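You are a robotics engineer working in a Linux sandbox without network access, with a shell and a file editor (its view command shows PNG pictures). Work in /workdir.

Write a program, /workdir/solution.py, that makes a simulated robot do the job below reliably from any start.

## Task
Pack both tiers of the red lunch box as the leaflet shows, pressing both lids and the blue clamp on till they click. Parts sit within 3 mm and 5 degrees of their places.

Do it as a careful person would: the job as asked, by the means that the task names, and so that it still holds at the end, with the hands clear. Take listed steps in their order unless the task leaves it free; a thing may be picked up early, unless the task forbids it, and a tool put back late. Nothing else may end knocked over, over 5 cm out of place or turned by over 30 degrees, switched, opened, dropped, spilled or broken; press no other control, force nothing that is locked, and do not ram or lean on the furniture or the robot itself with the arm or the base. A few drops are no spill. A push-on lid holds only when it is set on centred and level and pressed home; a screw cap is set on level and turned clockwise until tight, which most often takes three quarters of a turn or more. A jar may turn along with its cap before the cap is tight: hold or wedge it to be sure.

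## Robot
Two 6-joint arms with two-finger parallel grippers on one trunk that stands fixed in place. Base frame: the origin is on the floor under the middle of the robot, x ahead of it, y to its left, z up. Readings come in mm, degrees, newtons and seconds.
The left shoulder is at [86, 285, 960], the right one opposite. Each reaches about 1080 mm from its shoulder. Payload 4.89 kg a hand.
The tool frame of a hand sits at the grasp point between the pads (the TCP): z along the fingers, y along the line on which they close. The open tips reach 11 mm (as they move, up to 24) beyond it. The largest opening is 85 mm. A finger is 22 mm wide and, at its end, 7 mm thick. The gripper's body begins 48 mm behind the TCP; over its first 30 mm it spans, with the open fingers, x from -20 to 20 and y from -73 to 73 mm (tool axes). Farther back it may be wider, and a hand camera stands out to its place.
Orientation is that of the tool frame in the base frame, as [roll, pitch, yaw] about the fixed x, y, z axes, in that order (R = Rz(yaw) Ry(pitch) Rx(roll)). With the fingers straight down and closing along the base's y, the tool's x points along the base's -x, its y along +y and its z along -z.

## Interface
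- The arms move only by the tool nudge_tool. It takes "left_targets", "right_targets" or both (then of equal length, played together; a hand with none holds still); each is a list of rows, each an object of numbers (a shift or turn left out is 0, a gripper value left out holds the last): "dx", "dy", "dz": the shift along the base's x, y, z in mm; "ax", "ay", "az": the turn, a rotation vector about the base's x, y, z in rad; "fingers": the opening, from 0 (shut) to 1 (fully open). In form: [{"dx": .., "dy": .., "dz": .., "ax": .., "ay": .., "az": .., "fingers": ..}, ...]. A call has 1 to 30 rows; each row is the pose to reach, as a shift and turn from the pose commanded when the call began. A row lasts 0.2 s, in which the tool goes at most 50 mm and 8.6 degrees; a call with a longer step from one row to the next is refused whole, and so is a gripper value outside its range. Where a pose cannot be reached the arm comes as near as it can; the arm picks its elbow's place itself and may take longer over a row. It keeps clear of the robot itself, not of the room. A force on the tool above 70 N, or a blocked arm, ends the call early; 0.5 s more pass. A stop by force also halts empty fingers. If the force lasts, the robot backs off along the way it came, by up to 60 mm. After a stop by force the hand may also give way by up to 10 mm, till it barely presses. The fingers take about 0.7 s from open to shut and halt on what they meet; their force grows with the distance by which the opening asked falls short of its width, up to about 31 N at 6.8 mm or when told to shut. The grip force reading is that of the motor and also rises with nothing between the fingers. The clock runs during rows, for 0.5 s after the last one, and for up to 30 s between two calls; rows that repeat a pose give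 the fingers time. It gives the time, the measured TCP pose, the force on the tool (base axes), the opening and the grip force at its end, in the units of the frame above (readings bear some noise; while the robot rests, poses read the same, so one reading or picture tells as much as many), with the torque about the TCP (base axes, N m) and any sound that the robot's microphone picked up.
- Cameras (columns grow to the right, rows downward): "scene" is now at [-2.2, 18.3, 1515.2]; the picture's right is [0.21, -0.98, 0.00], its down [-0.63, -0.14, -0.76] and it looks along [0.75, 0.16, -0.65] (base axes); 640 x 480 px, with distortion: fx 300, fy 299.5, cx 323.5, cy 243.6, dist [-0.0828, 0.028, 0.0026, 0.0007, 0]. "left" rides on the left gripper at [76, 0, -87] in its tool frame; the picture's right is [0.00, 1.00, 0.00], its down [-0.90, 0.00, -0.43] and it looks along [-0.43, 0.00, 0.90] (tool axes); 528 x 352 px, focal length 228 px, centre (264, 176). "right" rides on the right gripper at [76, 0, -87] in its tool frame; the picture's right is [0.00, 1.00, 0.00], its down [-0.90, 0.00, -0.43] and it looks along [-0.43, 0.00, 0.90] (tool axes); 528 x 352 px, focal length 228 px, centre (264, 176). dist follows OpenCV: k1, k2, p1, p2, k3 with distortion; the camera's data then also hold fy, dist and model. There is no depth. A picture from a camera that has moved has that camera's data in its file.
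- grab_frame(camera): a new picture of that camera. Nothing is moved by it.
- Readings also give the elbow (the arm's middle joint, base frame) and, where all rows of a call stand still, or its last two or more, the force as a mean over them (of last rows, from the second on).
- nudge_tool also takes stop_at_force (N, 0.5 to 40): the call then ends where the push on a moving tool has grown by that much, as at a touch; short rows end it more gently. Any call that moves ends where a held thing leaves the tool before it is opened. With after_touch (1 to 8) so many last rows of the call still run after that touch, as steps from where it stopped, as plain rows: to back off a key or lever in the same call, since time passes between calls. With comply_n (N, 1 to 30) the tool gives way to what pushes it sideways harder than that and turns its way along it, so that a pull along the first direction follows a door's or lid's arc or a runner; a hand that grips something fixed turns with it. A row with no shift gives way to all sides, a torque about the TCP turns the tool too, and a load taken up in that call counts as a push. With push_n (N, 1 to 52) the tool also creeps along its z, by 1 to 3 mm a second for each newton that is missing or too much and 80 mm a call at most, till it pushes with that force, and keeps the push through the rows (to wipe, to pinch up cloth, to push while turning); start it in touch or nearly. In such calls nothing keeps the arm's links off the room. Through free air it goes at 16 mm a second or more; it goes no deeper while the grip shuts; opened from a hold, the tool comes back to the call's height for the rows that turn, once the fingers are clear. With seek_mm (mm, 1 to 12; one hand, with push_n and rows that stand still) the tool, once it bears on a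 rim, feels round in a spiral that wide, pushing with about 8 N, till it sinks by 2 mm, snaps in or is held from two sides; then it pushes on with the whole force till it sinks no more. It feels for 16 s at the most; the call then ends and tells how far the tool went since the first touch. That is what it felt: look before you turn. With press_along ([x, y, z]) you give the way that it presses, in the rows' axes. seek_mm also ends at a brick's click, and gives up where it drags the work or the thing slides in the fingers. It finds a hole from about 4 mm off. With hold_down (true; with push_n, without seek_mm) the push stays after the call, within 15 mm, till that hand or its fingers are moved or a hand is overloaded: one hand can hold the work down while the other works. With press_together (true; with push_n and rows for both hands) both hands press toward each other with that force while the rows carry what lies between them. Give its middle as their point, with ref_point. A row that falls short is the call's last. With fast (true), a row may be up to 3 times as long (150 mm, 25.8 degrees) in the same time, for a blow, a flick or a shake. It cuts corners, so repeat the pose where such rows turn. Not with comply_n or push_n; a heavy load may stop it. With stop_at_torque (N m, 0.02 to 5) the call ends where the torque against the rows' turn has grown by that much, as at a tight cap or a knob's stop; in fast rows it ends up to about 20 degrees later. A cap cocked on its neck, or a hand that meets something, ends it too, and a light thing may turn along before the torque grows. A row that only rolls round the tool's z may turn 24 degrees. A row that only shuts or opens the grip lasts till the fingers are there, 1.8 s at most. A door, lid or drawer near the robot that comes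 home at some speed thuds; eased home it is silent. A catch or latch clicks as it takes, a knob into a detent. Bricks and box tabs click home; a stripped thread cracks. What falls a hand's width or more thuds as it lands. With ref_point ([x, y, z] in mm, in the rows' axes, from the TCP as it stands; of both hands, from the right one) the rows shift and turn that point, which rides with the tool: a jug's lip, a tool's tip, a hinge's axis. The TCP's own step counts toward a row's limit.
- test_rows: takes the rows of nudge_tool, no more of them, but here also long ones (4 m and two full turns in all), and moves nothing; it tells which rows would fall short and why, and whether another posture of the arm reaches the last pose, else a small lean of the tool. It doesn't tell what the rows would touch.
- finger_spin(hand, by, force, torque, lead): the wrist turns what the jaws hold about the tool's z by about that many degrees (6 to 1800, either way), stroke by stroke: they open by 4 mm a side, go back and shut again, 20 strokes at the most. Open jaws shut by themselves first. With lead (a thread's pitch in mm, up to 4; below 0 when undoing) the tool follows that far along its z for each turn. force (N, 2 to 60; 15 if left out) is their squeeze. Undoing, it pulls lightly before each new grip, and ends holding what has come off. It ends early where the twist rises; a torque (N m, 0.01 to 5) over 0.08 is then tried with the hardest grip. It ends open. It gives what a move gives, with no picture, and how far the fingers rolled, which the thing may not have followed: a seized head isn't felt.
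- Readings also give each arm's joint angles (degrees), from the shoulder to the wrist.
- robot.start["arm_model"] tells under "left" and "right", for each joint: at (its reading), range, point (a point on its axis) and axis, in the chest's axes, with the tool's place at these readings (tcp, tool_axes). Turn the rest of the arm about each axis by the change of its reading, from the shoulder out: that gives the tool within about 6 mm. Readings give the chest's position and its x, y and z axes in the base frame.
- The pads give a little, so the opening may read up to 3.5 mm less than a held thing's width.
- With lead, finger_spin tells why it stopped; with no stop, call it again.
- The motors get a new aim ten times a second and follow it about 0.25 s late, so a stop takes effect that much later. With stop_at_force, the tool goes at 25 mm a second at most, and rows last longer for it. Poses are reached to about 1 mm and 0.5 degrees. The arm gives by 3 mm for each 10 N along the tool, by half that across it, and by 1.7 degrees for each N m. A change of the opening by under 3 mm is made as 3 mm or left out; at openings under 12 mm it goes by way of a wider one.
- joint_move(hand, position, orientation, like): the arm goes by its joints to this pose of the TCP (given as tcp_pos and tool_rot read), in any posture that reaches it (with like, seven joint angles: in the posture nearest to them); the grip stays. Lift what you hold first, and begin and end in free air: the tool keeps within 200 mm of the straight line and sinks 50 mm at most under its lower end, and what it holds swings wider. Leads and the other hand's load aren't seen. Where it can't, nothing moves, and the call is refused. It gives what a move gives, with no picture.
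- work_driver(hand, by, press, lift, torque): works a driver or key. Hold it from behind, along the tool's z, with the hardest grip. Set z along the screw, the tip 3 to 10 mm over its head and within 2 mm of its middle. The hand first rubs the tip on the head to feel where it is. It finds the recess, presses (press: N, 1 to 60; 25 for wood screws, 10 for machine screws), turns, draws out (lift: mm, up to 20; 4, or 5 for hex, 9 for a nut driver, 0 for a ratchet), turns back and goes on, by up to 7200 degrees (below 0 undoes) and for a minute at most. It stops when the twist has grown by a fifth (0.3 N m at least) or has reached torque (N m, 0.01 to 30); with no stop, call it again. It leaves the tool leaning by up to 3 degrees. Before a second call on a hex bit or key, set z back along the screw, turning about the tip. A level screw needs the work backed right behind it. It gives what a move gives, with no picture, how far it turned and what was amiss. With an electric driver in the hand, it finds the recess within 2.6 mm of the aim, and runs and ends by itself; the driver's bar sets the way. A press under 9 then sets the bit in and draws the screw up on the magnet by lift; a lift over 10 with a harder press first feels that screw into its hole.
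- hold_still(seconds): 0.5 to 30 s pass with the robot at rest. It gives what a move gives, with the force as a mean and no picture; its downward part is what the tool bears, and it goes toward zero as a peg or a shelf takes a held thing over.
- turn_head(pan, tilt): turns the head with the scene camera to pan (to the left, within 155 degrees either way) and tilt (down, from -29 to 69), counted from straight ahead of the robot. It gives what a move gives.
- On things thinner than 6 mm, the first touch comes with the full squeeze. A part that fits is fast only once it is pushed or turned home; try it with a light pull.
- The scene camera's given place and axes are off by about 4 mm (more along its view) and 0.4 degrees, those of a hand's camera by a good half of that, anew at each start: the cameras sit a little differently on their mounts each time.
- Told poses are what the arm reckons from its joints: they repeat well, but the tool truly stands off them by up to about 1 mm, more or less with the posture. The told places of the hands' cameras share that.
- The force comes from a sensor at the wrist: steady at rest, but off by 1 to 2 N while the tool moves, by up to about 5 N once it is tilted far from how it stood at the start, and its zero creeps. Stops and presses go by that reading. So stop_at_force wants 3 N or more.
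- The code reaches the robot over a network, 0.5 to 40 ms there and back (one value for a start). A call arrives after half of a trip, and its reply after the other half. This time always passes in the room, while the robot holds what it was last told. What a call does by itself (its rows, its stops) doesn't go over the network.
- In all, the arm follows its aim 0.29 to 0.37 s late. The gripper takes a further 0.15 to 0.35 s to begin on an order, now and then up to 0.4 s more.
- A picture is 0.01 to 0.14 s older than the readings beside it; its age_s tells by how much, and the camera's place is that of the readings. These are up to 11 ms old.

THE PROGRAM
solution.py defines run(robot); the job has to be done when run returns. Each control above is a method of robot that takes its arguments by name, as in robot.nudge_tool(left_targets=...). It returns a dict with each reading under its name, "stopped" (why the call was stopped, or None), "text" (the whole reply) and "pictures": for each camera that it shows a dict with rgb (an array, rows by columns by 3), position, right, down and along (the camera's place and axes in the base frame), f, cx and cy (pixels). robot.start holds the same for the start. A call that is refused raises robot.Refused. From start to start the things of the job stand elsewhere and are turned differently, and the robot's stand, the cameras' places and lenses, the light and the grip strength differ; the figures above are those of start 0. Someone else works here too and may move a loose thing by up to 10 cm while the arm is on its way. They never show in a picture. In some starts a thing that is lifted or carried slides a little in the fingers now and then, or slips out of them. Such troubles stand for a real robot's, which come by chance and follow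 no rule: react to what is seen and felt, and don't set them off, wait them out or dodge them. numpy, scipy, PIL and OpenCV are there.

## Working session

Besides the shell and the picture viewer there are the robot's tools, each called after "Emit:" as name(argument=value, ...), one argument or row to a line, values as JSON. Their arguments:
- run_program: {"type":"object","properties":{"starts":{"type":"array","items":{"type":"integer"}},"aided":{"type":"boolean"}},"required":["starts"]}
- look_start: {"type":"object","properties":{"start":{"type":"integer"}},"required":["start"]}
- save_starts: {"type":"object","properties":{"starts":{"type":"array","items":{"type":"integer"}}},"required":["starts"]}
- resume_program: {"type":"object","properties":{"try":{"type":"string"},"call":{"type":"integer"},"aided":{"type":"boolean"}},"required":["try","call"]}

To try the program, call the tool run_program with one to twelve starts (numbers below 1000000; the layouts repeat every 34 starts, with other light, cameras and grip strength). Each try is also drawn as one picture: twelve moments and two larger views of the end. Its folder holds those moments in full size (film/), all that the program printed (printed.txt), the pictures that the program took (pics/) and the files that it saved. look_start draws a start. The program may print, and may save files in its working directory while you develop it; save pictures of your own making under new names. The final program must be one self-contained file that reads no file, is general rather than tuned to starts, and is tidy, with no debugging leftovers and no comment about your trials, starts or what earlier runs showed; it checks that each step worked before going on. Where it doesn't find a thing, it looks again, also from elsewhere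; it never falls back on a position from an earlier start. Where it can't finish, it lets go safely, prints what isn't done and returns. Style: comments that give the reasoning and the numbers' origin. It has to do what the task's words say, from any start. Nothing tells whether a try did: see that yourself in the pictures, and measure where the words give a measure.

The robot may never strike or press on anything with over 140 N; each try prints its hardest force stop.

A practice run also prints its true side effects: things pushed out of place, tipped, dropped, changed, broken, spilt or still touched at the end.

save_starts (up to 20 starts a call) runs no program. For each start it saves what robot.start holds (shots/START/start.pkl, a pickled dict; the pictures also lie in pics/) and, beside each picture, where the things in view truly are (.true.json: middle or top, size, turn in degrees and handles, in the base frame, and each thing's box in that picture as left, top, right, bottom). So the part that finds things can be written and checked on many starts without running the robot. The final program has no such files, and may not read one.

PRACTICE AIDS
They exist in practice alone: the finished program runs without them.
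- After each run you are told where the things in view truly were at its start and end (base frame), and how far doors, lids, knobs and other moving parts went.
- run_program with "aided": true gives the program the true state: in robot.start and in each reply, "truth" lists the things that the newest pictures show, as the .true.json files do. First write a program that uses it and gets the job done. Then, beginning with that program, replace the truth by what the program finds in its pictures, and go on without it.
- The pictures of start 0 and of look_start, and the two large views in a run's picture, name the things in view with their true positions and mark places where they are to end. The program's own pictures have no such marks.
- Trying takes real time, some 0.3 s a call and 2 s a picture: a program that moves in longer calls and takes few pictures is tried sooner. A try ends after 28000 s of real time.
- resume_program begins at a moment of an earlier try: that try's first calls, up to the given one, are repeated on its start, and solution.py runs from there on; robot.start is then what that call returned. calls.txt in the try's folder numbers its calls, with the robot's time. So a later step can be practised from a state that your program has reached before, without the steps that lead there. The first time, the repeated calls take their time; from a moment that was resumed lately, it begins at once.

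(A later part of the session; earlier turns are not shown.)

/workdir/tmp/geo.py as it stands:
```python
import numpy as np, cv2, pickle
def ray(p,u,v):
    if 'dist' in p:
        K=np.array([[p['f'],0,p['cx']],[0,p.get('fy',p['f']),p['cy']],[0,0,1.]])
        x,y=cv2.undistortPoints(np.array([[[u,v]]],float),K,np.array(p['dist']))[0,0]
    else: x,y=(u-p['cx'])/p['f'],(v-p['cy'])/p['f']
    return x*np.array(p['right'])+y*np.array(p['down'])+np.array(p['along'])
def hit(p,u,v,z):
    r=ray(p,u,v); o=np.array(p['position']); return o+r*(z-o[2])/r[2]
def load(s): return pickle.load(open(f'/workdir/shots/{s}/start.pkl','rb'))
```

View /workdir/tmp/a.png

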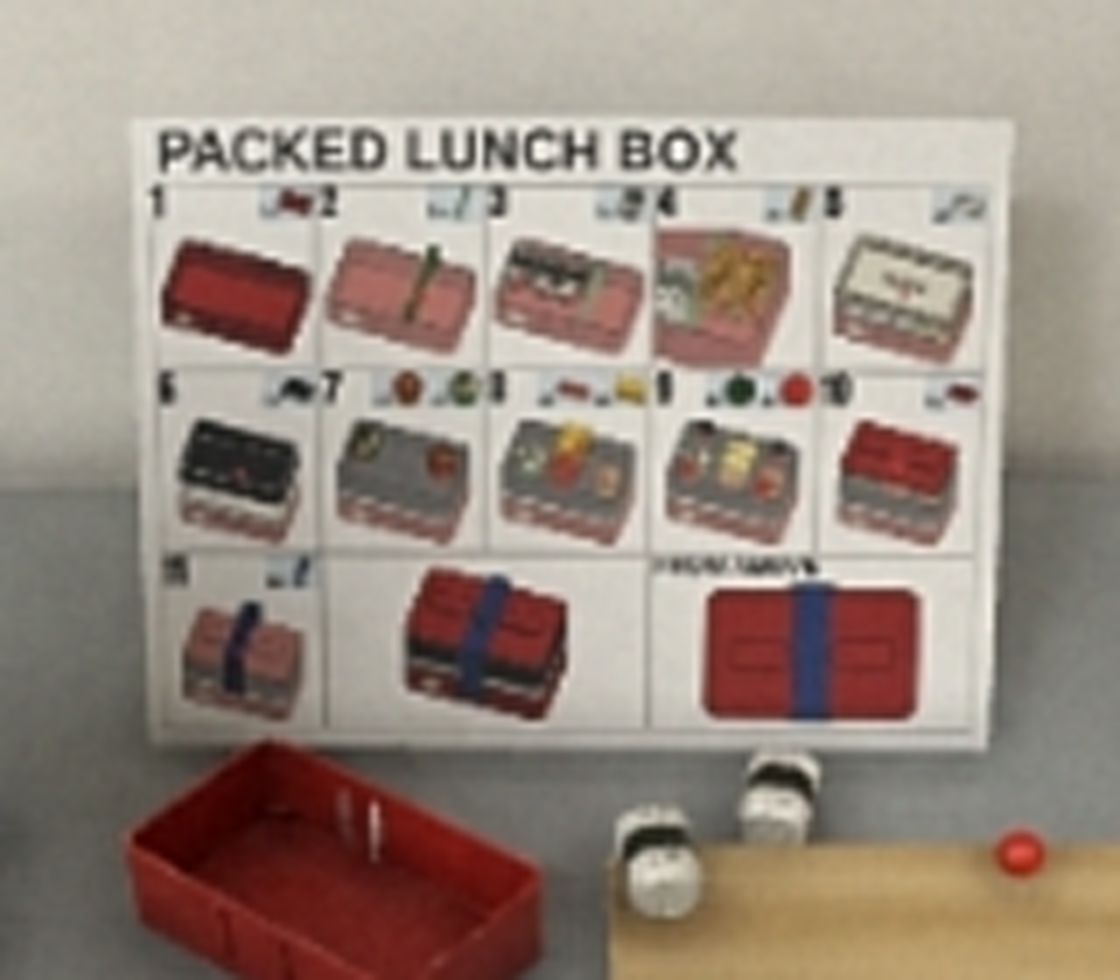

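```bash
cd /workdir/tmp; python3 -c "
from geo import *
d=load(28); p=d['pictures']['scene']
o=p['position']
a=ray(p,258.5,107);b=ray(p,385,107.3)
for t in np.arange(900,1300,25):
    print(t,(o+a*t).round(),(o+b*t).round(),np.linalg.norm((a-b)*t).round(), np.linalg.norm(o+a*t-np.array([1015,211,730])).round())
"
```

```text
900 [ 881.  156. 1120.] [ 877. -164. 1119.] 320.0 416.0
925 [ 905.  160. 1109.] [ 901. -169. 1108.] 329.0 398.0
950 [ 930.  165. 1098.] [ 926. -173. 1097.] 338.0 381.0
975 [ 954.  169. 1087.] [ 950. -178. 1087.] 347.0 365.0
1000 [ 979.  174. 1077.] [ 975. -182. 1076.] 356.0 350.0
1025 [1003.  178. 1066.] [ 999. -187. 1065.] 365.0 338.0
1050 [1028.  182. 1055.] [1024. -191. 1054.] 374.0 327.0
1075 [1052.  187. 1044.] [1048. -196. 1043.] 382.0 317.0
1100 [1077.  191. 1033.] [1073. -200. 1032.] 391.0 310.0
1125 [1102.  195. 1023.] [1097. -205. 1022.] 400.0 306.0
1150 [1126.  200. 1012.] [1122. -209. 1011.] 409.0 303.0
1175 [1151.  204. 1001.] [1146. -214. 1000.] 418.0 303.0
1200 [1175.  208.  990.] [1170. -218.  989.] 427.0 306.0
1225 [1200.  213.  979.] [1195. -223.  978.] 436.0 310.0
1250 [1224.  217.  969.] [1219. -228.  968.] 445.0 318.0
1275 [1249.  221.  958.] [1244. -232.  957.] 454.0 327.0
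```

```bash
cd /workdir; mkdir -p dev; cat > dev/explib.py <<'E'
import numpy as np, cv2, pickle, time
from scipy.spatial.transform import Rotation as Rot
CAM_P=np.array([76,0,-87.]); 
def rpy(a): return Rot.from_euler('xyz',a,degrees=True).as_matrix()
def down(yaw):
    # tool x points along heading yaw (deg), z down
    return rpy([180,0,yaw])
class Arm:
    def __init__(s,robot,side):
        s.r=robot; s.side=side; s.take(robot.start); s.P=s.p.copy(); s.R=s.Rm.copy()
    def take(s,rep):
        s.rep=rep; s.p=np.array(rep[s.side+'_tcp_pos'],float); s.Rm=rpy(rep[s.side+'_tool_rot'])
        s.F=np.array(rep[s.side+'_contact_force']); s.w=rep[s.side+'_width']; s.g=rep[s.side+'_grasp_force']
    def rows(s,P,R,step=45,ang=8,fingers=None):
        d=P-s.P; rv=Rot.from_matrix(R@s.R.T).as_rotvec()
        n=int(max(1,np.ceil(np.linalg.norm(d)/step),np.ceil(np.degrees(np.linalg.norm(rv))/ang)))
        out=[]
        for i in range(1,n+1):
            a=d*i/n; b=rv*i/n
            row=dict(dx=a[0],dy=a[1],dz=a[2],ax=b[0],ay=b[1],az=b[2])
            if fingers is not None: row['fingers']=fingers
            out.append({k:float(v) for k,v in row.items()})
        return out
    def go(s,P=None,R=None,step=45,ang=8,fingers=None,hold=0,**kw):
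        P=s.P if P is None else np.array(P,float); R=s.R if R is None else R
        rows=s.rows(P,R,step,ang,fingers)
        if len(rows)+hold>30:
            rv=Rot.from_matrix(R@s.R.T).as_rotvec()
            s.go((P+s.P)/2,Rot.from_rotvec(rv/2).as_matrix()@s.R,step,ang,fingers,**kw)
            return s.go(P,R,step,ang,fingers,hold,**kw)
        rows+= [rows[-1]]*hold
        rep=s.r.nudge_tool(**{s.side+'_targets':rows},**kw); s.take(rep)
        err=np.linalg.norm(s.p-P)
        if rep['stopped'] or err>3:
            print('  go',s.side,'stopped',rep['stopped'],'err',(s.p-P).round(1)); s.P=s.p.copy(); s.R=s.Rm.copy()
        else: s.P=P.copy(); s.R=R.copy()
        return rep
    def pic(s,name=None):
        rep=s.r.grab_frame(camera=s.side); p=rep['pictures'][s.side]
        if name:
            q=dict(p); q['tcp']=s.p; q['R']=s.Rm; q['truth']=rep.get('truth'); q['w']=s.w
            pickle.dump(q,open(name+'.pkl','wb'))
        return p
E
cat dev/explib.py > solution.py; cat >> solution.py <<'E'
def run(robot):
    L=Arm(robot,'left'); Rr=Arm(robot,'right')
    print(robot.start.keys())
    Rr.go([550,-450,1050])
    bot=np.array([1013,-2.,730]); top=np.array([1160,-5.,997]); up=(top-bot)/np.linalg.norm(top-bot)
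    n=np.array([-up[2],0,up[0]])
    ang=np.degrees(np.arctan2(-n[0],n[2]))-25.5
    R=Rot.from_euler('y',-ang,degrees=True).as_matrix()@down(180)
    first=True
    for j,h in enumerate([255,170,85]):
        for i,y in enumerate([160,80,0,-80,-160][::1 if j%2==0 else -1]):
            c=bot+up*h+[0,y,0]+n*150
            P=c-R@CAM_P
            if first: L.go(P+n*80,R); first=False
            rep=L.go(P,R,hold=1)
            L.pic(f'leaf_{j}_{y}')
    print(rep['text']); print(rep.keys())
E
```

```text
(no output)
```

Emit:
run_program(
  starts=[28],
  aided=true,
)

```text
start 28: the program ran to its end; ended at 20 s after 32 calls; force stops 0; side effects: none; picture: runs/004_start28/film.png
truly, at the start (base frame, mm): lunch box middle [877.0, 95.0, 753.0], turned 52.0 degrees; box divider middle [708.0, 102.0, 747.0], turned 119.0 degrees; side dish tier middle [815.0, 330.0, 753.0], turned 172.0 degrees; rice roll middle [894.0, -53.0, 757.0], turned 98.0 degrees; rice roll middle [698.0, -105.0, 757.0], turned 84.0 degrees; rice roll middle [953.0, -113.0, 745.0], turned -102.0 degrees; sesame toast finger middle [772.0, -113.0, 752.0], turned 107.0 degrees; sesame toast finger middle [852.0, -395.0, 740.0], turned 81.0 degrees; salad cup middle [605.0, 66.0, 743.0], turned -1.0 degrees; stew cup middle [678.0, -342.0, 755.0], turned -63.0 degrees; omelette slice middle [719.0, -39.0, 754.0], turned -174.0 degrees; omelette slice middle [834.0, -319.0, 754.0], turned -16.0 degrees; small sausage middle [602.0, -49.0, 739.0], turned 95.0 degrees; small sausage middle [783.0, -214.0, 751.0], turned -112.0 degrees; cherry tomato middle [903.0, -222.0, 753.0], turned -111.0 degrees; cherry tomato middle [755.0, -389.0, 741.0], turned 72.0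 degrees
truly, at the end (base frame, mm): lunch box middle [877.0, 95.0, 753.0], turned 52.0 degrees; box divider middle [708.0, 102.0, 747.0], turned 119.0 degrees; side dish tier middle [815.0, 330.0, 753.0], turned 172.0 degrees; rice roll middle [894.0, -53.0, 757.0], turned 98.0 degrees; rice roll middle [698.0, -105.0, 757.0], turned 84.0 degrees; rice roll middle [953.0, -113.0, 745.0], turned -102.0 degrees; sesame toast finger middle [772.0, -113.0, 752.0], turned 107.0 degrees; sesame toast finger middle [852.0, -395.0, 740.0], turned 81.0 degrees; salad cup middle [605.0, 66.0, 743.0], turned -1.0 degrees; stew cup middle [678.0, -342.0, 755.0], turned -63.0 degrees; omelette slice middle [719.0, -39.0, 754.0], turned -174.0 degrees; omelette slice middle [834.0, -319.0, 754.0], turned -16.0 degrees; small sausage middle [602.0, -49.0, 739.0], turned 95.0 degrees; small sausage middle [783.0, -214.0, 751.0], turned -112.0 degrees; cherry tomato middle [903.0, -222.0, 753.0], turned -111.0 degrees; cherry tomato middle [755.0, -389.0, 741.0], turned 72.0 degrees
', 'time_s', 'left_tcp_pos', 'left_tool_rot', 'left_contact_force', 'left_ft_torque', 'left_width', 'left_grasp_force', 'left_joint angles', 'left_elbow', 'right_tcp_pos', 'right_tool_rot', 'right_contact_force', 'right_ft_torque', 'right_width', 'right_grasp_force', 'right_joint angles', 'right_elbow', 'chest position', 'chest axes', 'head pan, tilt', 'truth', 'pictures', 'arm_model'])
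  go left stopped None err [-7.7  2.9 -0.6]
  go left stopped None err [-76.7   3.   36.5]
  go left stopped None err [-75.7  82.4  36. ]
  go left stopped None err [-75.8 159.4  35.1]
  go left stopped None err [-76.  236.6  34.3]
  go left stopped None err [-76.3 313.3  33. ]
  go left stopped None err [-36.  302.9 103.5]
  go left stopped None err [-36.8 214.3  98. ]
  go left stopped None err [-37.4 130.3  95. ]
  go left stopped None err [-35.   47.4  87. ]
  go left stopped None err [-25.8 -21.4  57.8]
  go left stopped None err [-0.8 59.  -0.1]
  go left stopped None err [ -2.1 135.9   0.3]
  go left stopped None err [-3.700e+00  2.121e+02  1.000e-01]
time_s: 20.3
left_tcp_pos: [1031.4, 49.3, 850.5]
left_tool_rot: [-179.6, 35.9, -179.6]
left_contact_force: [0.9, 1.0, -0.6]
left_ft_torque: [-0.06, 0.06, -0.15]
left_width: 85.3
left_grasp_force: 0.1
left_joint angles: [15.6, 87.4, 0.0, 1.1, 123.4, 98.9, 13.0]
left_elbow: [466.9, 299.1, 978.9]
left hand out of reach, approached as far as the arm can: row 1 (row 1: joint 3 at its end (1 is at the shoulder); short by 40.0 mm and 0.0 degrees)
right_tcp_pos: [550.1, -449.6, 1050.1]
right_tool_rot: [180.0, 0.0, 179.9]
right_contact_force: [-0.1, 0.0, 0.3]
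right_ft_torque: [0.01, -0.02, 0.0]
right_width: 85.3
right_grasp_force: 0.0
right_joint angles: [-19.3, -1.2, 0.0, 104.8, 103.7, 90.0, -19.2]
right_elbow: [54.0, -411.0, 1385.0]
left joints allow a turn about the tool's z of: [180.0, -160.0]
chest position: [-0.1, -0.1, 960.1]
chest axes: [[1.0, 0.0, 0.0], [0.0, 1.0, 0.0], [0.0, 0.0, 1.0]]
head pan, tilt: [-0.5, 44.8]
dict_keys(['stopped', 'text', 'time_s', 'left_tcp_pos', 'left_tool_rot', 'left_contact_force', 'left_ft_torque', 'left_width', 'left_grasp_force', 'left_joint angles', 'left_elbow', 'left hand out of reach, approached as far as the arm can', 'right_tcp_pos', 'right_tool_rot', 'right_contact_force', 'right_ft_torque', 'right_width', 'right_grasp_force', 'right_joint angles', 'right_elbow', "left joints allow a turn about the tool's z of", 'chest position', 'chest axes', 'head pan, tilt', 'truth', 'pictures'])
```

```bash
cd /workdir; ls runs/004_start28 runs/004_start28/pics | head -80; cat runs/004_start28/calls.txt | head; python3 -c "
import pickle,cv2,numpy as np
ims=[]
for n in ['0_160','0_80','1_160','2_160','2_80','2_0']:
    p=pickle.load(open(f'runs/004_start28/leaf_{n}.pkl','rb')); ims.append(p['rgb'][::-1,::-1])
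m=np.vstack([np.hstack(ims[i*2:i*2+2]) for i in range(3)])
cv2.imwrite('tmp/a.png',cv2.resize(m,None,fx=1.5,fy=1.5,interpolation=cv2.INTER_CUBIC)[:,:,::-1])
print(p['truth'])
"
```

```text
runs/004_start28:
calls.txt
film
film.png
leaf_0_-160.pkl
leaf_0_-80.pkl
leaf_0_0.pkl
leaf_0_160.pkl
leaf_0_80.pkl
leaf_1_-160.pkl
leaf_1_-80.pkl
leaf_1_0.pkl
leaf_1_160.pkl
leaf_1_80.pkl
leaf_2_-160.pkl
leaf_2_-80.pkl
leaf_2_0.pkl
leaf_2_160.pkl
leaf_2_80.pkl
pics
printed.txt
solution.py

runs/004_start28/pics:
000_left.json
000_left.png
000_right.json
000_right.png
000_scene.json
000_scene.png
005_left.json
005_left.png
007_left.json
007_left.png
009_left.json
009_left.png
011_left.json
011_left.png
013_left.json
013_left.png
015_left.json
015_left.png
018_left.json
018_left.png
020_left.json
020_left.png
022_left.json
022_left.png
024_left.json
024_left.png
026_left.json
026_left.png
029_left.json
029_left.png
031_left.json
031_left.png
033_left.json
033_left.png
035_left.json
035_left.png
1 1.7 s nudge_tool
2 4.8 s nudge_tool
3 5.7 s nudge_tool
4 5.8 s grab_frame
5 6.7 s nudge_tool
6 6.7 s grab_frame
7 7.6 s nudge_tool
8 7.6 s grab_frame
9 8.5 s nudge_tool
10 8.6 s grab_frame
[{'name': 'lunch box', 'centre': [877.0, 95.0, 753.0], 'size': [172.0, 111.0, 46.0], 'yaw': 52.0, 'tilt': 0, 'foot_top_z': [730.0, 776.0]}, {'name': 'box divider', 'centre': [708.0, 102.0, 747.0], 'size': [14.0, 97.0, 34.0], 'yaw': 119.0, 'tilt': 0, 'foot_top_z': [730.0, 764.0]}, {'name': 'side dish tier', 'centre': [815.0, 330.0, 753.0], 'size': [172.0, 104.0, 46.0], 'yaw': 172.0, 'tilt': 0, 'foot_top_z': [730.0, 776.0]}, {'name': 'rice roll', 'centre': [894.0, -53.0, 757.0], 'size': [32.0, 52.0, 30.0], 'yaw': 98.0, 'tilt': 0, 'foot_top_z': [742.0, 772.0]}, {'name': 'rice roll', 'centre': [698.0, -105.0, 757.0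], 'size': [32.0, 52.0, 30.0], 'yaw': 84.0, 'tilt': 0, 'foot_top_z': [742.0, 772.0]}, {'name': 'rice roll', 'centre': [953.0, -113.0, 745.0], 'size': [32.0, 52.0, 30.0], 'yaw': -102.0, 'tilt': 0, 'foot_top_z': [730.0, 760.0]}, {'name': 'sesame toast finger', 'centre': [772.0, -113.0, 752.0], 'size': [23.0, 52.0, 20.0], 'yaw': 107.0, 'tilt': 0, 'foot_top_z': [742.0, 762.0]}, {'name': 'sesame toast finger', 'centre': [852.0, -395.0, 740.0], 'size': [23.0, 52.0, 20.0], 'yaw': 81.0, 'tilt': 0, 'foot_top_z': [730.0, 750.0]}, {'name': 'salad cup', 'centre': [605.0, 66.0, 743.0], 'size': [46.0, 46.0, 27.0], 'yaw': -1.0, 'tilt': 0, 'foot_top_z': [730.0, 757.0]}, {'name': 'stew cup', 'centre': [678.0, -342.0, 755.0], 'size': [46.0, 46.0, 27.0], 'yaw': -63.0, 'tilt': 0, 'foot_top_z': [742.0, 769.0]}, {'name': 'omelette slice', 'centre': [719.0, -39.0, 754.0], 'size': [40.0, 20.0, 24.0], 'yaw': -174.0, 'tilt': 0, 'foot_top_z': [742.0, 766.0]}, {'name': 'omelette slice', 'centre': [834.0, -319.0, 754.0], 'size': [40.0, 20.0, 24.0], 'yaw': -16.0, 'tilt': 0, 'foot_top_z': [742.0, 766.0]}, {'name': 'small sausage', 'centre': [602.0, -49.0, 739.0], 'size': [44.0, 19.0, 18.0], 'yaw': 95.0, 'tilt': 0, 'foot_top_z': [730.0, 748.0]}, {'name': 'small sausage', 'centre': [783.0, -214.0, 751.0], 'size': [44.0, 19.0, 18.0], 'yaw': -112.0, 'tilt': 0, 'foot_top_z': [742.0, 760.0]}, {'name': 'cherry tomato', 'centre': [903.0, -222.0, 753.0], 'size': [24.0, 24.0, 22.0], 'yaw': -111.0, 'tilt': 0, 'foot_top_z': [742.0, 764.0]}, {'name': 'cherry tomato', 'centre': [755.0, -389.0, 741.0], 'size': [24.0, 24.0, 22.0], 'yaw': 72.0, 'tilt': 0, 'foot_top_z': [730.0, 752.0]}]
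```

View /workdir/tmp/a.png

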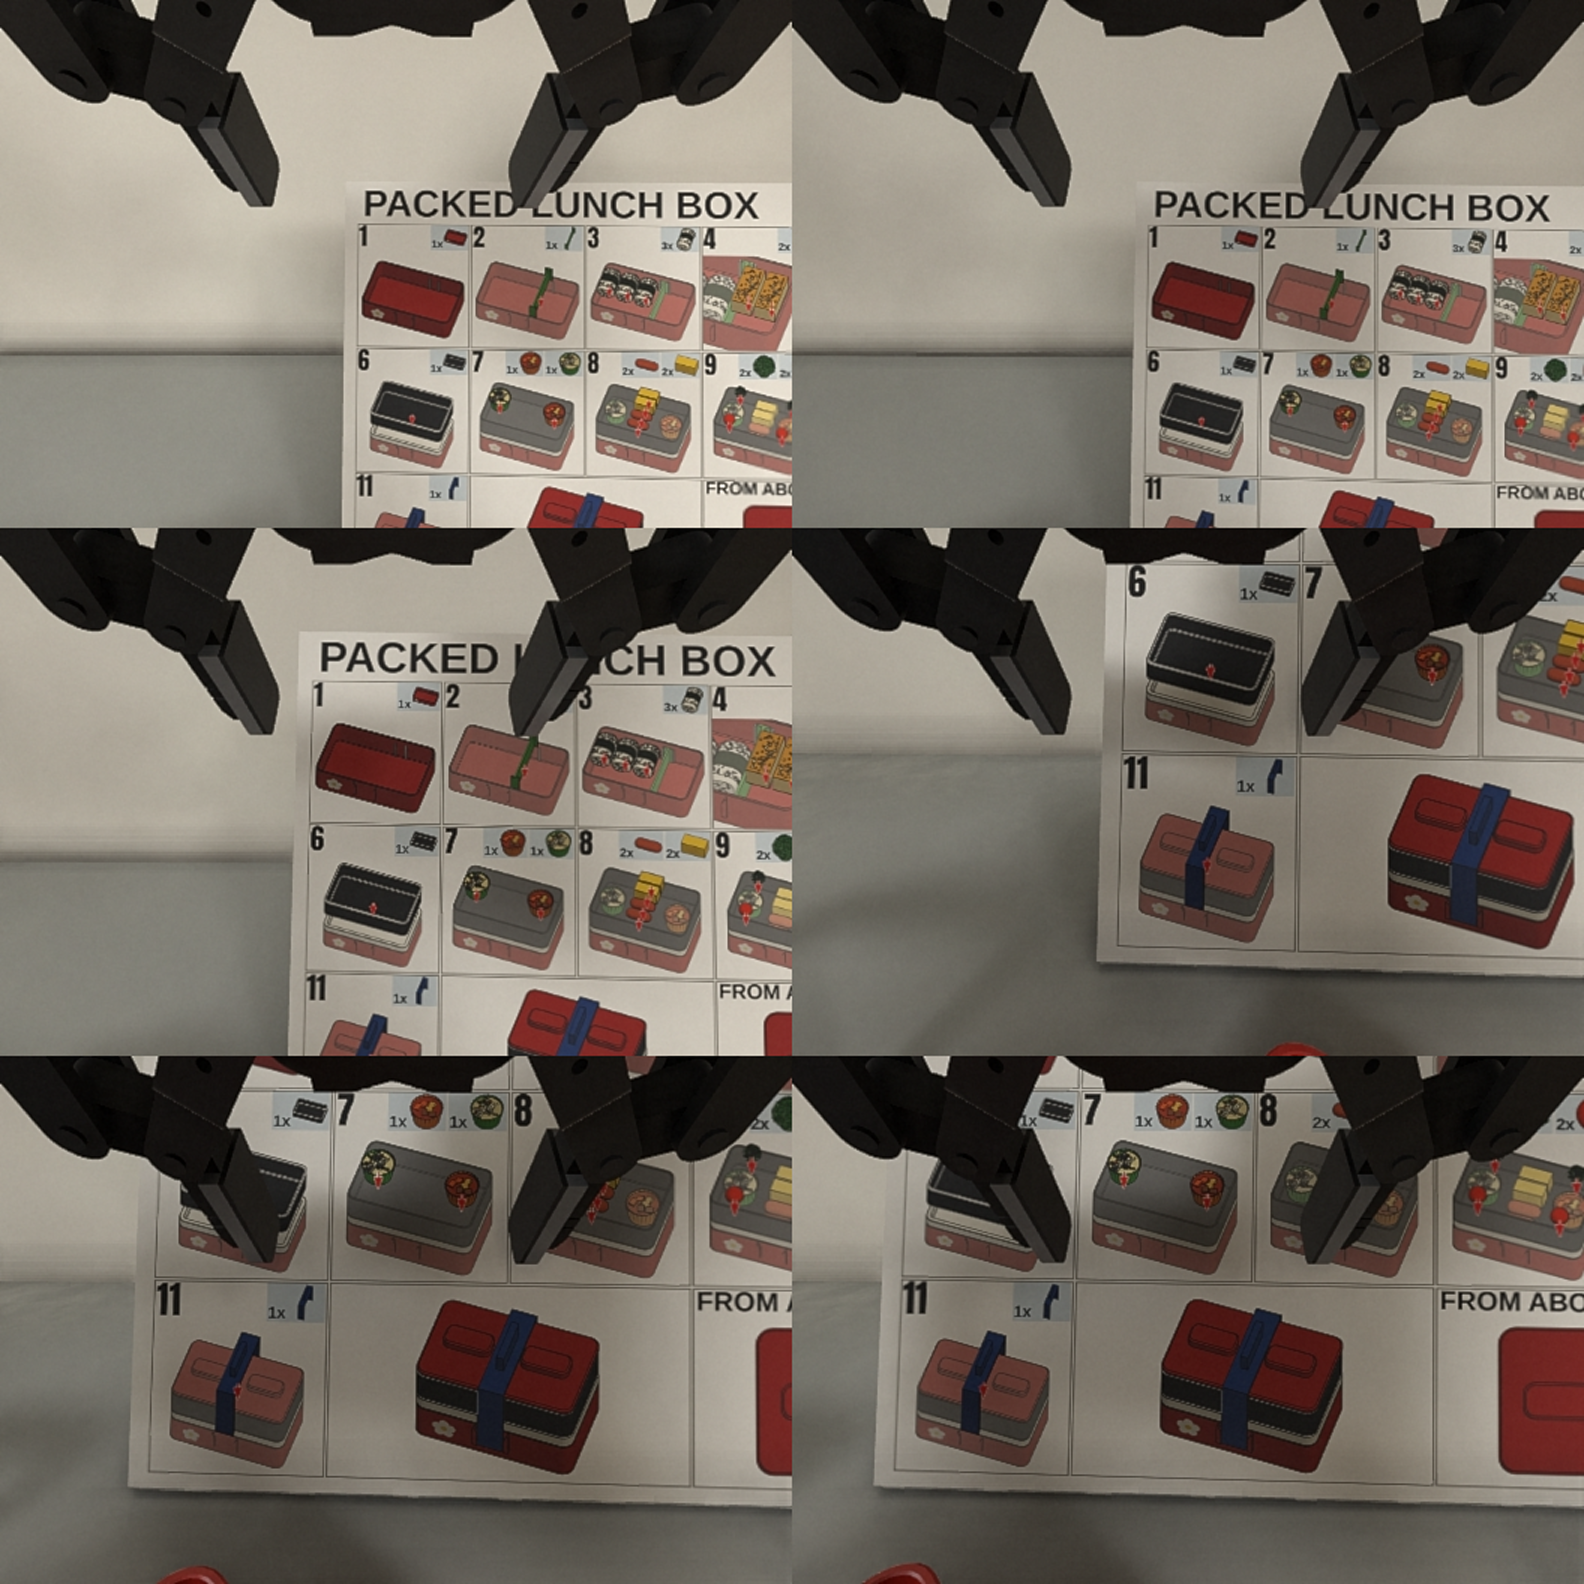

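View /workdir/runs/004_start28/film.png

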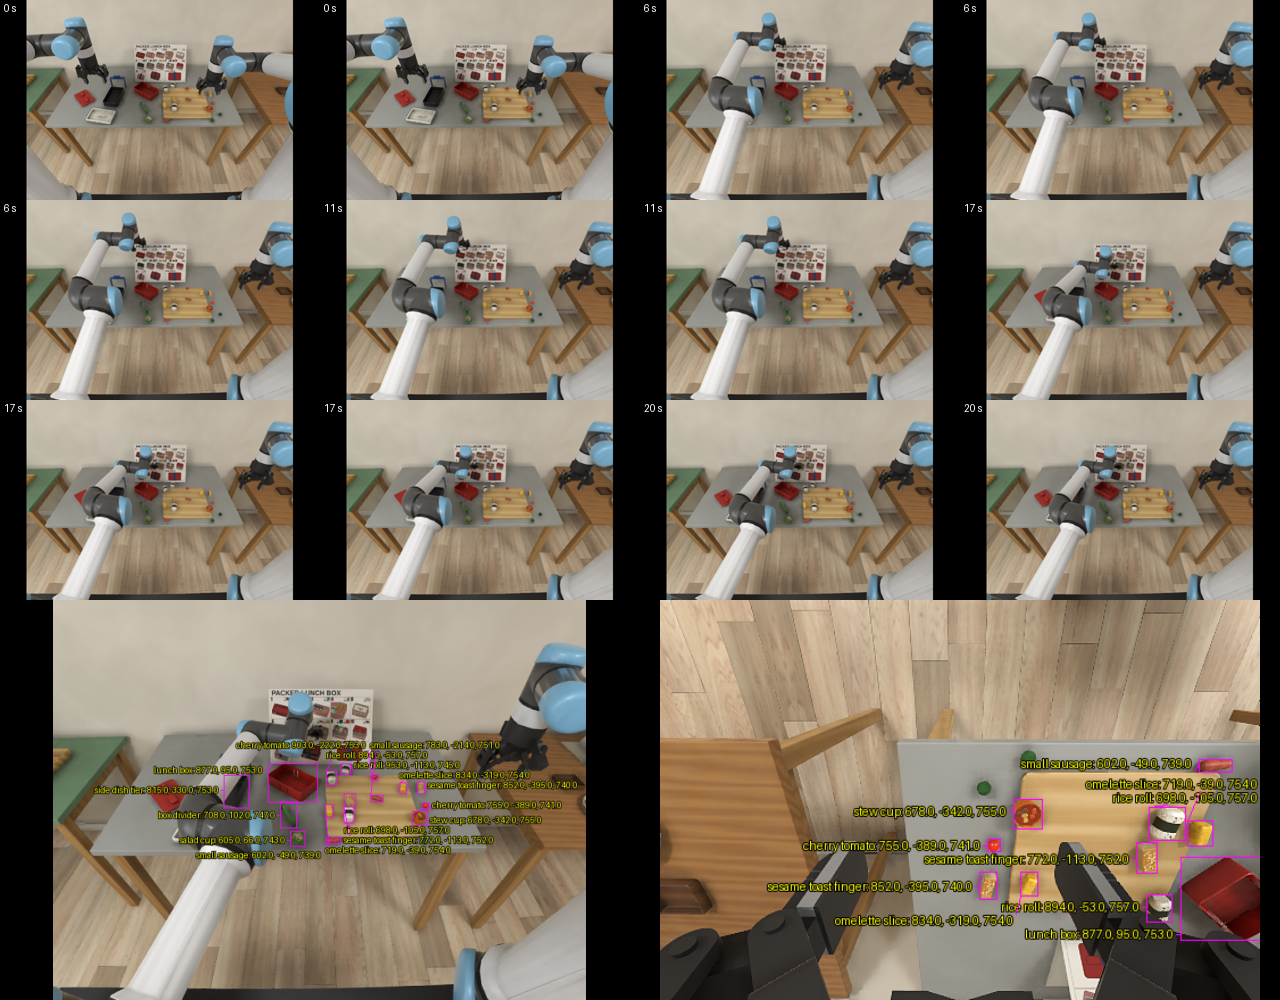

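```bash
cd /workdir; ls runs/004_start28/film; python3 -c "
from PIL import Image; import glob
for f in sorted(glob.glob('runs/004_start28/film/*')): print(f,Image.open(f).size)"
```

```text
00_0s.png
01_0s.png
02_6s.png
03_6s.png
04_6s.png
05_11s.png
06_11s.png
07_17s.png
08_17s.png
09_17s.png
10_20s.png
11_20s.png
runs/004_start28/film/00_0s.png (640, 400)
runs/004_start28/film/01_0s.png (640, 400)
runs/004_start28/film/02_6s.png (640, 400)
runs/004_start28/film/03_6s.png (640, 400)
runs/004_start28/film/04_6s.png (640, 400)
runs/004_start28/film/05_11s.png (640, 400)
runs/004_start28/film/06_11s.png (640, 400)
runs/004_start28/film/07_17s.png (640, 400)
runs/004_start28/film/08_17s.png (640, 400)
runs/004_start28/film/09_17s.png (640, 400)
runs/004_start28/film/10_20s.png (640, 400)
runs/004_start28/film/11_20s.png (640, 400)
```

```bash
cd /workdir; cat >> dev/explib.py <<'E'
def ik(side,P,R):
    s=1 if side=='left' else -1
    base=np.array([60,420.*s,960]); z=R[:,2]
    W=P-242*z-base; r=np.hypot(W[0],W[1])
    psi=np.arctan2(W[1],W[0])+s*np.arcsin(134/r)
    u=np.array([np.cos(psi),np.sin(psi),0]); n=np.array([-np.sin(psi),np.cos(psi),0])
    d5=np.cross(z,n); d5/=np.linalg.norm(d5)
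    J=W-100*d5; a,h=J@u,J[2]; D=np.hypot(a,h)
    x0=-d5; y0=np.cross(z,x0)
    q7=-s*np.degrees(np.arctan2(R[:,0]@y0,R[:,0]@x0))
    return dict(D=D,psi=np.degrees(psi),q7=q7,J4=J+base,W=W+base,q6=np.degrees(np.arccos(z@n)))
E
cd dev; python3 -c "
from explib import *
import sys; sys.path.insert(0,'../tmp')
from geo import *
d=load(0)
for s in ['left','right']:
    print(ik(s,np.array(d[s+'_tcp_pos']),rpy(d[s+'_tool_rot'])), d[s+'_joint angles'])
print(ik('left',np.array([1031.4,49.3,850.5]),rpy([-179.6,35.9,-179.6])))
bot=np.array([1013,-2.,730]); top=np.array([1160,-5.,997]); up=(top-bot)/np.linalg.norm(top-bot)
n=np.array([-up[2],0,up[0]])
ang=np.degrees(np.arctan2(-n[0],n[2]))-25.5
R0=Rot.from_euler('y',-ang,degrees=True).as_matrix()@down(180)
for h in [235,150]:
  for y in [160,80,0,-80,-160]:
    side='left' if y>=0 else 'right'
    o=[]
    for roll in [-150,-120,-90,-60,0,60,90,120,150]:
        R=Rot.from_rotvec(n*np.radians(roll)).as_matrix()@R0
        P=bot+up*h+[0,y,0]+n*140-R@CAM_P
        k=ik(side,P,R); o.append((roll,int(k['D']),int(k['q7']),int(k['J4'][2])))
    print(h,y,o)
"; cat ../runs/004_start28/pics/035_left.json
```

```text
{'D': np.float64(519.1817390127133), 'psi': np.float64(10.9762393317783), 'q7': np.float64(-10.976239331778297), 'J4': array([ 484.62937721,  365.85981037, 1282.9       ]), 'W': array([ 582.8,  384.9, 1282.9]), 'q6': np.float64(90.0)} [-11.0, 3.7, 0.0, 101.2, 104.9, 90.0, -11.0]
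{'D': np.float64(573.834360135485), 'psi': np.float64(18.647670137041224), 'q7': np.float64(18.747696696483626), 'J4': array([ 454.34900697, -145.49713808, 1301.14353632]), 'W': array([ 549.09926283, -113.52236882, 1301.19963141]), 'q6': np.float64(89.9053056850006)} [18.7, 10.5, 0.0, 90.8, 101.3, 90.0, 18.8]
{'D': np.float64(816.8720298650757), 'psi': np.float64(-15.555624464015638), 'q7': np.float64(13.025215001350773), 'J4': array([810.50984856,  71.98536074, 989.26928841]), 'W': array([ 889.4930111 ,   49.99879239, 1046.52529987]), 'q6': np.float64(81.1137498643707)}
235 160 [(-150, 844, -150, 853), (-120, 862, -117, 900), (-90, 872, -79, 972), (-60, 882, -45, 1047), (0, 875, 6, 1115), (60, 821, 58, 1040), (90, 800, 89, 967), (120, 795, 122, 899), (150, 802, 152, 853)]
235 80 [(-150, 877, -150, 853), (-120, 897, -115, 901), (-90, 906, -75, 975), (-60, 914, -41, 1050), (0, 900, 10, 1116), (60, 839, 61, 1038), (90, 818, 92, 966), (120, 814, 124, 899), (150, 825, 153, 853)]
235 0 [(-150, 916, -149, 853), (-120, 937, -112, 902), (-90, 944, -72, 978), (-60, 951, -36, 1053), (0, 930, 14, 1117), (60, 864, 64, 1037), (90, 842, 95, 965), (120, 839, 125, 899), (150, 855, 154, 853)]
235 -80 [(-150, 822, 153, 853), (-120, 811, 124, 899), (-90, 815, 92, 966), (-60, 837, 61, 1038), (0, 897, 9, 1116), (60, 910, -41, 1050), (90, 902, -76, 974), (120, 893, -115, 901), (150, 873, -150, 853)]
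235 -160 [(-150, 800, 152, 853), (-120, 793, 122, 899), (-90, 799, 89, 967), (-60, 819, 57, 1040), (0, 873, 6, 1115), (60, 878, -45, 1047), (90, 869, -79, 972), (120, 859, -117, 900), (150, 840, -150, 853)]
150 160 [(-150, 819, -150, 778), (-120, 833, -116, 826), (-90, 836, -78, 898), (-60, 839, -44, 973), (0, 825, 6, 1041), (60, 776, 57, 965), (90, 762, 89, 893), (120, 764, 122, 824), (150, 776, 152, 778)]
150 80 [(-150, 853, -149, 778), (-120, 869, -114, 827), (-90, 871, -75, 901), (-60, 872, -40, 976), (0, 851, 10, 1041), (60, 795, 61, 964), (90, 780, 92, 892), (120, 783, 124, 824), (150, 799, 153, 778)]
150 0 [(-150, 893, -149, 778), (-120, 909, -112, 828), (-90, 910, -71, 904), (-60, 911, -35, 980), (0, 883, 14, 1042), (60, 821, 65, 963), (90, 805, 95, 891), (120, 809, 125, 824), (150, 830, 154, 778)]
150 -80 [(-150, 797, 153, 778), (-120, 781, 124, 824), (-90, 778, 92, 892), (-60, 793, 61, 964), (0, 849, 10, 1041), (60, 869, -40, 976), (90, 868, -75, 901), (120, 865, -114, 827), (150, 850, -150, 778)]
150 -160 [(-150, 774, 152, 778), (-120, 762, 122, 824), (-90, 761, 89, 893), (-60, 775, 57, 965), (0, 823, 6, 1041), (60, 836, -44, 972), (90, 833, -79, 898), (120, 830, -117, 826), (150, 816, -150, 778)]
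{"position": [919.2, 49.3, 876.7], "right": [-0.0046, 1.0, -0.0045], "down": [0.4772, 0.0062, 0.8788], "along": [0.8788, 0.0019, -0.4773], "f": 228.0, "cx": 264.0, "cy": 176.0, "age_s": 0.04}
```

```bash
cd /workdir; cat dev/explib.py > solution.py; cat >> solution.py <<'E'
def run(robot):
    L=Arm(robot,'left'); Rr=Arm(robot,'right')
    Rr.go([550,-450,1050])
    bot=np.array([1013,-2.,730]); top=np.array([1160,-5.,997]); up=(top-bot)/np.linalg.norm(top-bot)
    n=np.array([-up[2],0,up[0]])
    ang=np.degrees(np.arctan2(-n[0],n[2]))-25.5
    R0=Rot.from_euler('y',-ang,degrees=True).as_matrix()@down(180)
    rng=np.random.default_rng(0)
    for A,sg in ((L,1),(Rr,-1)):
        home=A.P.copy(),A.R.copy()
        first=True
        for j,(h,ys,roll) in enumerate([(215,[200,170,140,110,75],88),(150,[55,80,110,140,170,200],80)]):
            for y in ys:
              for k in range(3):
                R=Rot.from_rotvec(n*np.radians(sg*(roll+rng.uniform(-3,3)))).as_matrix()@R0
                c=bot+up*(h+rng.uniform(-4,4))+[0,sg*y+rng.uniform(-3,3),0]+n*140
                P=c-R@CAM_P
                while ik(A.side,P,R)['D']>812: P=P+n*3
                if first: A.go(P+n*100,R); first=False
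                rep=A.go(P,R,hold=1)
                A.pic(f'leaf_{A.side}_{j}_{y}_{k}')
        A.go(A.P+n*120); A.go(*home)
E
```

```text
(no output)
```

Emit:
run_program(
  starts=[28],
)

```text
start 28: the program ran to its end; ended at 93 s after 139 calls; force stops 0; side effects: none; picture: runs/005_start28/film.png
truly, at the start (base frame, mm): lunch box middle [877.0, 95.0, 753.0], turned 52.0 degrees; box divider middle [708.0, 102.0, 747.0], turned 119.0 degrees; side dish tier middle [815.0, 330.0, 753.0], turned 172.0 degrees; rice roll middle [894.0, -53.0, 757.0], turned 98.0 degrees; rice roll middle [698.0, -105.0, 757.0], turned 84.0 degrees; rice roll middle [953.0, -113.0, 745.0], turned -102.0 degrees; sesame toast finger middle [772.0, -113.0, 752.0], turned 107.0 degrees; sesame toast finger middle [852.0, -395.0, 740.0], turned 81.0 degrees; salad cup middle [605.0, 66.0, 743.0], turned -1.0 degrees; stew cup middle [678.0, -342.0, 755.0], turned -63.0 degrees; omelette slice middle [719.0, -39.0, 754.0], turned -174.0 degrees; omelette slice middle [834.0, -319.0, 754.0], turned -16.0 degrees; small sausage middle [602.0, -49.0, 739.0], turned 95.0 degrees; small sausage middle [783.0, -214.0, 751.0], turned -112.0 degrees; cherry tomato middle [903.0, -222.0, 753.0], turned -111.0 degrees; cherry tomato middle [755.0, -389.0, 741.0], turned 72.0 degrees
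truly, at the end (base frame, mm): lunch box middle [877.0, 95.0, 753.0], turned 52.0 degrees; box divider middle [708.0, 102.0, 747.0], turned 119.0 degrees; side dish tier middle [815.0, 330.0, 753.0], turned 172.0 degrees; rice roll middle [894.0, -53.0, 757.0], turned 98.0 degrees; rice roll middle [698.0, -105.0, 757.0], turned 84.0 degrees; rice roll middle [953.0, -113.0, 745.0], turned -102.0 degrees; sesame toast finger middle [772.0, -113.0, 752.0], turned 107.0 degrees; sesame toast finger middle [852.0, -395.0, 740.0], turned 81.0 degrees; salad cup middle [605.0, 66.0, 743.0], turned -1.0 degrees; stew cup middle [678.0, -342.0, 755.0], turned -63.0 degrees; omelette slice middle [719.0, -39.0, 754.0], turned -174.0 degrees; omelette slice middle [834.0, -319.0, 754.0], turned -16.0 degrees; small sausage middle [602.0, -49.0, 739.0], turned 95.0 degrees; small sausage middle [783.0, -214.0, 751.0], turned -112.0 degrees; cherry tomato middle [903.0, -222.0, 753.0], turned -111.0 degrees; cherry tomato middle [755.0, -389.0, 741.0], turned 72.0 degrees
```

```bash
cd /workdir; cat > tmp/leaf.py <<'E'
import pickle,cv2,numpy as np,glob
bot=np.array([1013,-2.,730]); top=np.array([1160,-5.,997]); up=(top-bot)/np.linalg.norm(top-bot)
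right=np.array([-0.009,-1,0.]); right-=up*(right@up); right/=np.linalg.norm(right)
def H(p):
    M=np.array([p['right'],p['down'],p['along']]); K=np.array([[p['f'],0,p['cx']-.5],[0,p['f'],p['cy']-.5],[0,0,1]])
    o=bot+up*305-right*215
    return K@M@np.array([right,-up,o-p['position']]).T   # leaflet mm -> px
fs=sorted(glob.glob('runs/005_start28/leaf_*.pkl'))
ps=[pickle.load(open(f,'rb')) for f in fs]
masks={}
for side in ['left','right']:
    g=np.percentile(np.array([p['rgb'].mean(2) for p,f in zip(ps,fs) if side in f]),85,axis=0)
    masks[side]=cv2.erode((g>70).astype(np.uint8),np.ones((7,7)))
if __name__=='__main__':
    S=3.5
    acc=np.zeros((int(310*S),int(430*S),3)); w=np.zeros(acc.shape[:2])
    for f,p in zip(fs,ps):
        h=H(p)@np.diag([1/S,1/S,1])
        m=cv2.warpPerspective(masks['left' if 'left' in f else 'right'],h,w.shape[::-1],flags=cv2.WARP_INVERSE_MAP)
        im=cv2.warpPerspective(p['rgb'],h,w.shape[::-1],flags=cv2.WARP_INVERSE_MAP|cv2.INTER_CUBIC)
        acc+=im*m[...,None]; w+=m
    cv2.imwrite('tmp/a.png',(acc/np.maximum(w,1)[...,None])[:,:,::-1])
E
python3 tmp/leaf.py
```

```text
[ WARN:0@2.132] global loadsave.cpp:1063 imwrite_ Unsupported depth image for selected encoder is fallbacked to CV_8U.
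```

View /workdir/tmp/a.png

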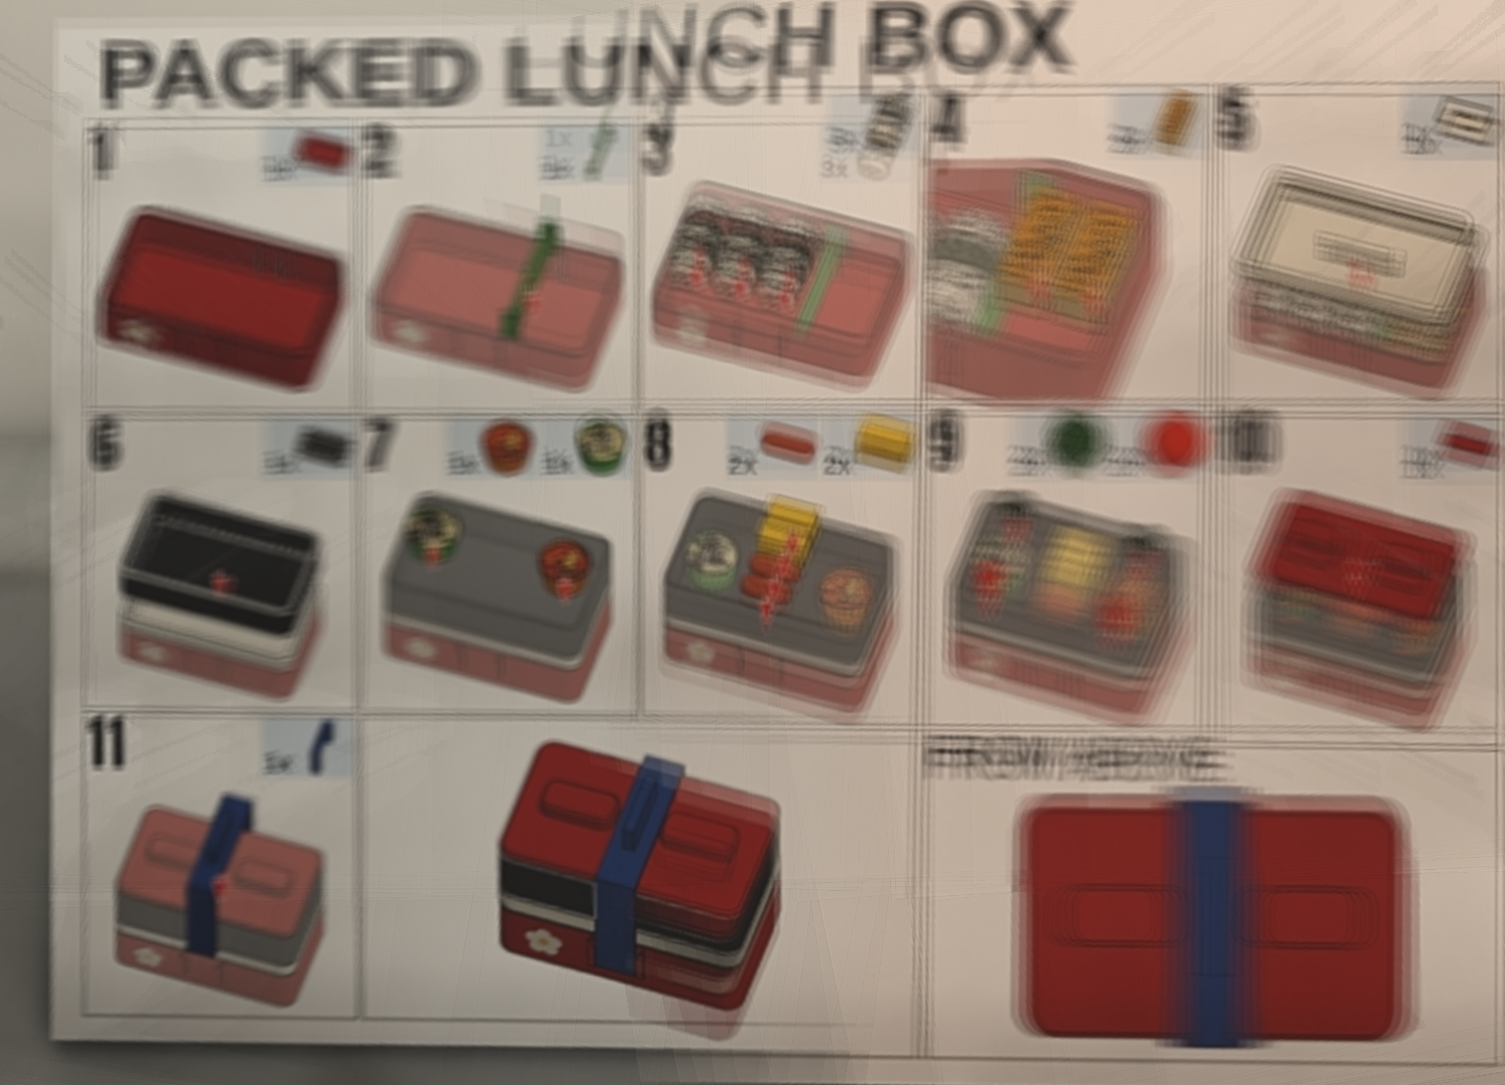

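```bash
cd /workdir; cat > tmp/leaf2.py <<'E'
import sys; sys.path.insert(0,'tmp')
from leaf import *
from scipy.optimize import least_squares
from scipy.spatial.transform import Rotation as Rot
sift=cv2.SIFT_create(800)
kp=[]
for f,p in zip(fs,ps):
    k,d=sift.detectAndCompute(cv2.cvtColor(p['rgb'],cv2.COLOR_RGB2GRAY),masks['left' if 'left' in f else 'right'])
    kp.append((np.array([q.pt for q in k]),d))
pairs=[]
bf=cv2.BFMatcher()
for i in range(len(fs)):
    for j in range(i+1,len(fs)):
        if (i+j)%3: continue
        m=[a for a,b in bf.knnMatch(kp[i][1],kp[j][1],k=2) if a.distance<.6*b.distance]
        if len(m)<20: continue
        a=kp[i][0][[x.queryIdx for x in m]]; b=kp[j][0][[x.trainIdx for x in m]]
        h,ok=cv2.findHomography(a,b,cv2.RANSAC,1.0)
        if ok.sum()<20: continue
        ok=ok[:,0]>0; s=np.random.permutation(ok.sum())[:25]; pairs.append((i,j,a[ok][s],b[ok][s]))
print(len(pairs))
n0=np.cross(right,up)
def cam(p,side,x):
    M=np.array([p['right'],p['down'],p['along']]); e=x[3:9] if side else x[9:15]
    return Rot.from_rotvec(e[:3]/200).as_matrix()@M, p['position']+M.T@e[3:]
def frame(x):
    Q=Rot.from_rotvec((x[1]*up+x[2]*right)/200).as_matrix()
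    return bot+n0*x[0],Q@right,Q@up
def Hx(i,x):
    p=ps[i]; M,c=cam(p,'left' in fs[i],x); b,r,u=frame(x)
    K=np.array([[p['f'],0,p['cx']-.5],[0,p['f'],p['cy']-.5],[0,0,1]])
    return K@M@np.array([r,-u,b+u*310-r*220-c]).T
def res(x):
    Hi=[np.linalg.inv(Hx(i,x)) for i in range(len(fs))]
    o=[]
    for i,j,a,b in pairs:
        o.append((cv2.perspectiveTransform(a[None],Hi[i])-cv2.perspectiveTransform(b[None],Hi[j])).ravel())
    return np.concatenate(o+[x[3:]*1.0])
r=least_squares(res,np.zeros(15),loss='soft_l1',f_scale=.3); x=r.x
print(x.round(2),np.std(r.fun),frame(x))
pickle.dump([Hx(i,x) for i in range(len(fs))],open('tmp/leafH.pkl','wb'))
S=3.5
acc=np.zeros((int(315*S),int(440*S),3)); w=np.zeros(acc.shape[:2])
for i,(f,p) in enumerate(zip(fs,ps)):
    h=Hx(i,x)@np.diag([1/S,1/S,1])
    m=cv2.warpPerspective(masks['left' if 'left' in f else 'right'],h,w.shape[::-1],flags=cv2.WARP_INVERSE_MAP)
    im=cv2.warpPerspective(p['rgb'],h,w.shape[::-1],flags=cv2.WARP_INVERSE_MAP|cv2.INTER_CUBIC)
    acc+=im*m[...,None]; w+=m
cv2.imwrite('tmp/a.png',np.clip(acc/np.maximum(w,1)[...,None]*1.3,0,255).astype(np.uint8)[:,:,::-1])
E
python3 tmp/leaf2.py
```

```text
415
[ 9.48 -2.26 -3.88  0.4  -0.29  0.66 -0.7  -2.53 -9.81  0.5   0.52  0.71
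 -0.9  -0.56  0.1 ] 0.23404689982583748 (array([1004.69531186,   -1.92525781,  734.57308383]), array([-2.14813630e-02, -9.99768991e-01,  7.18414493e-04]), array([ 0.49917671, -0.01010287,  0.86644131]))
```

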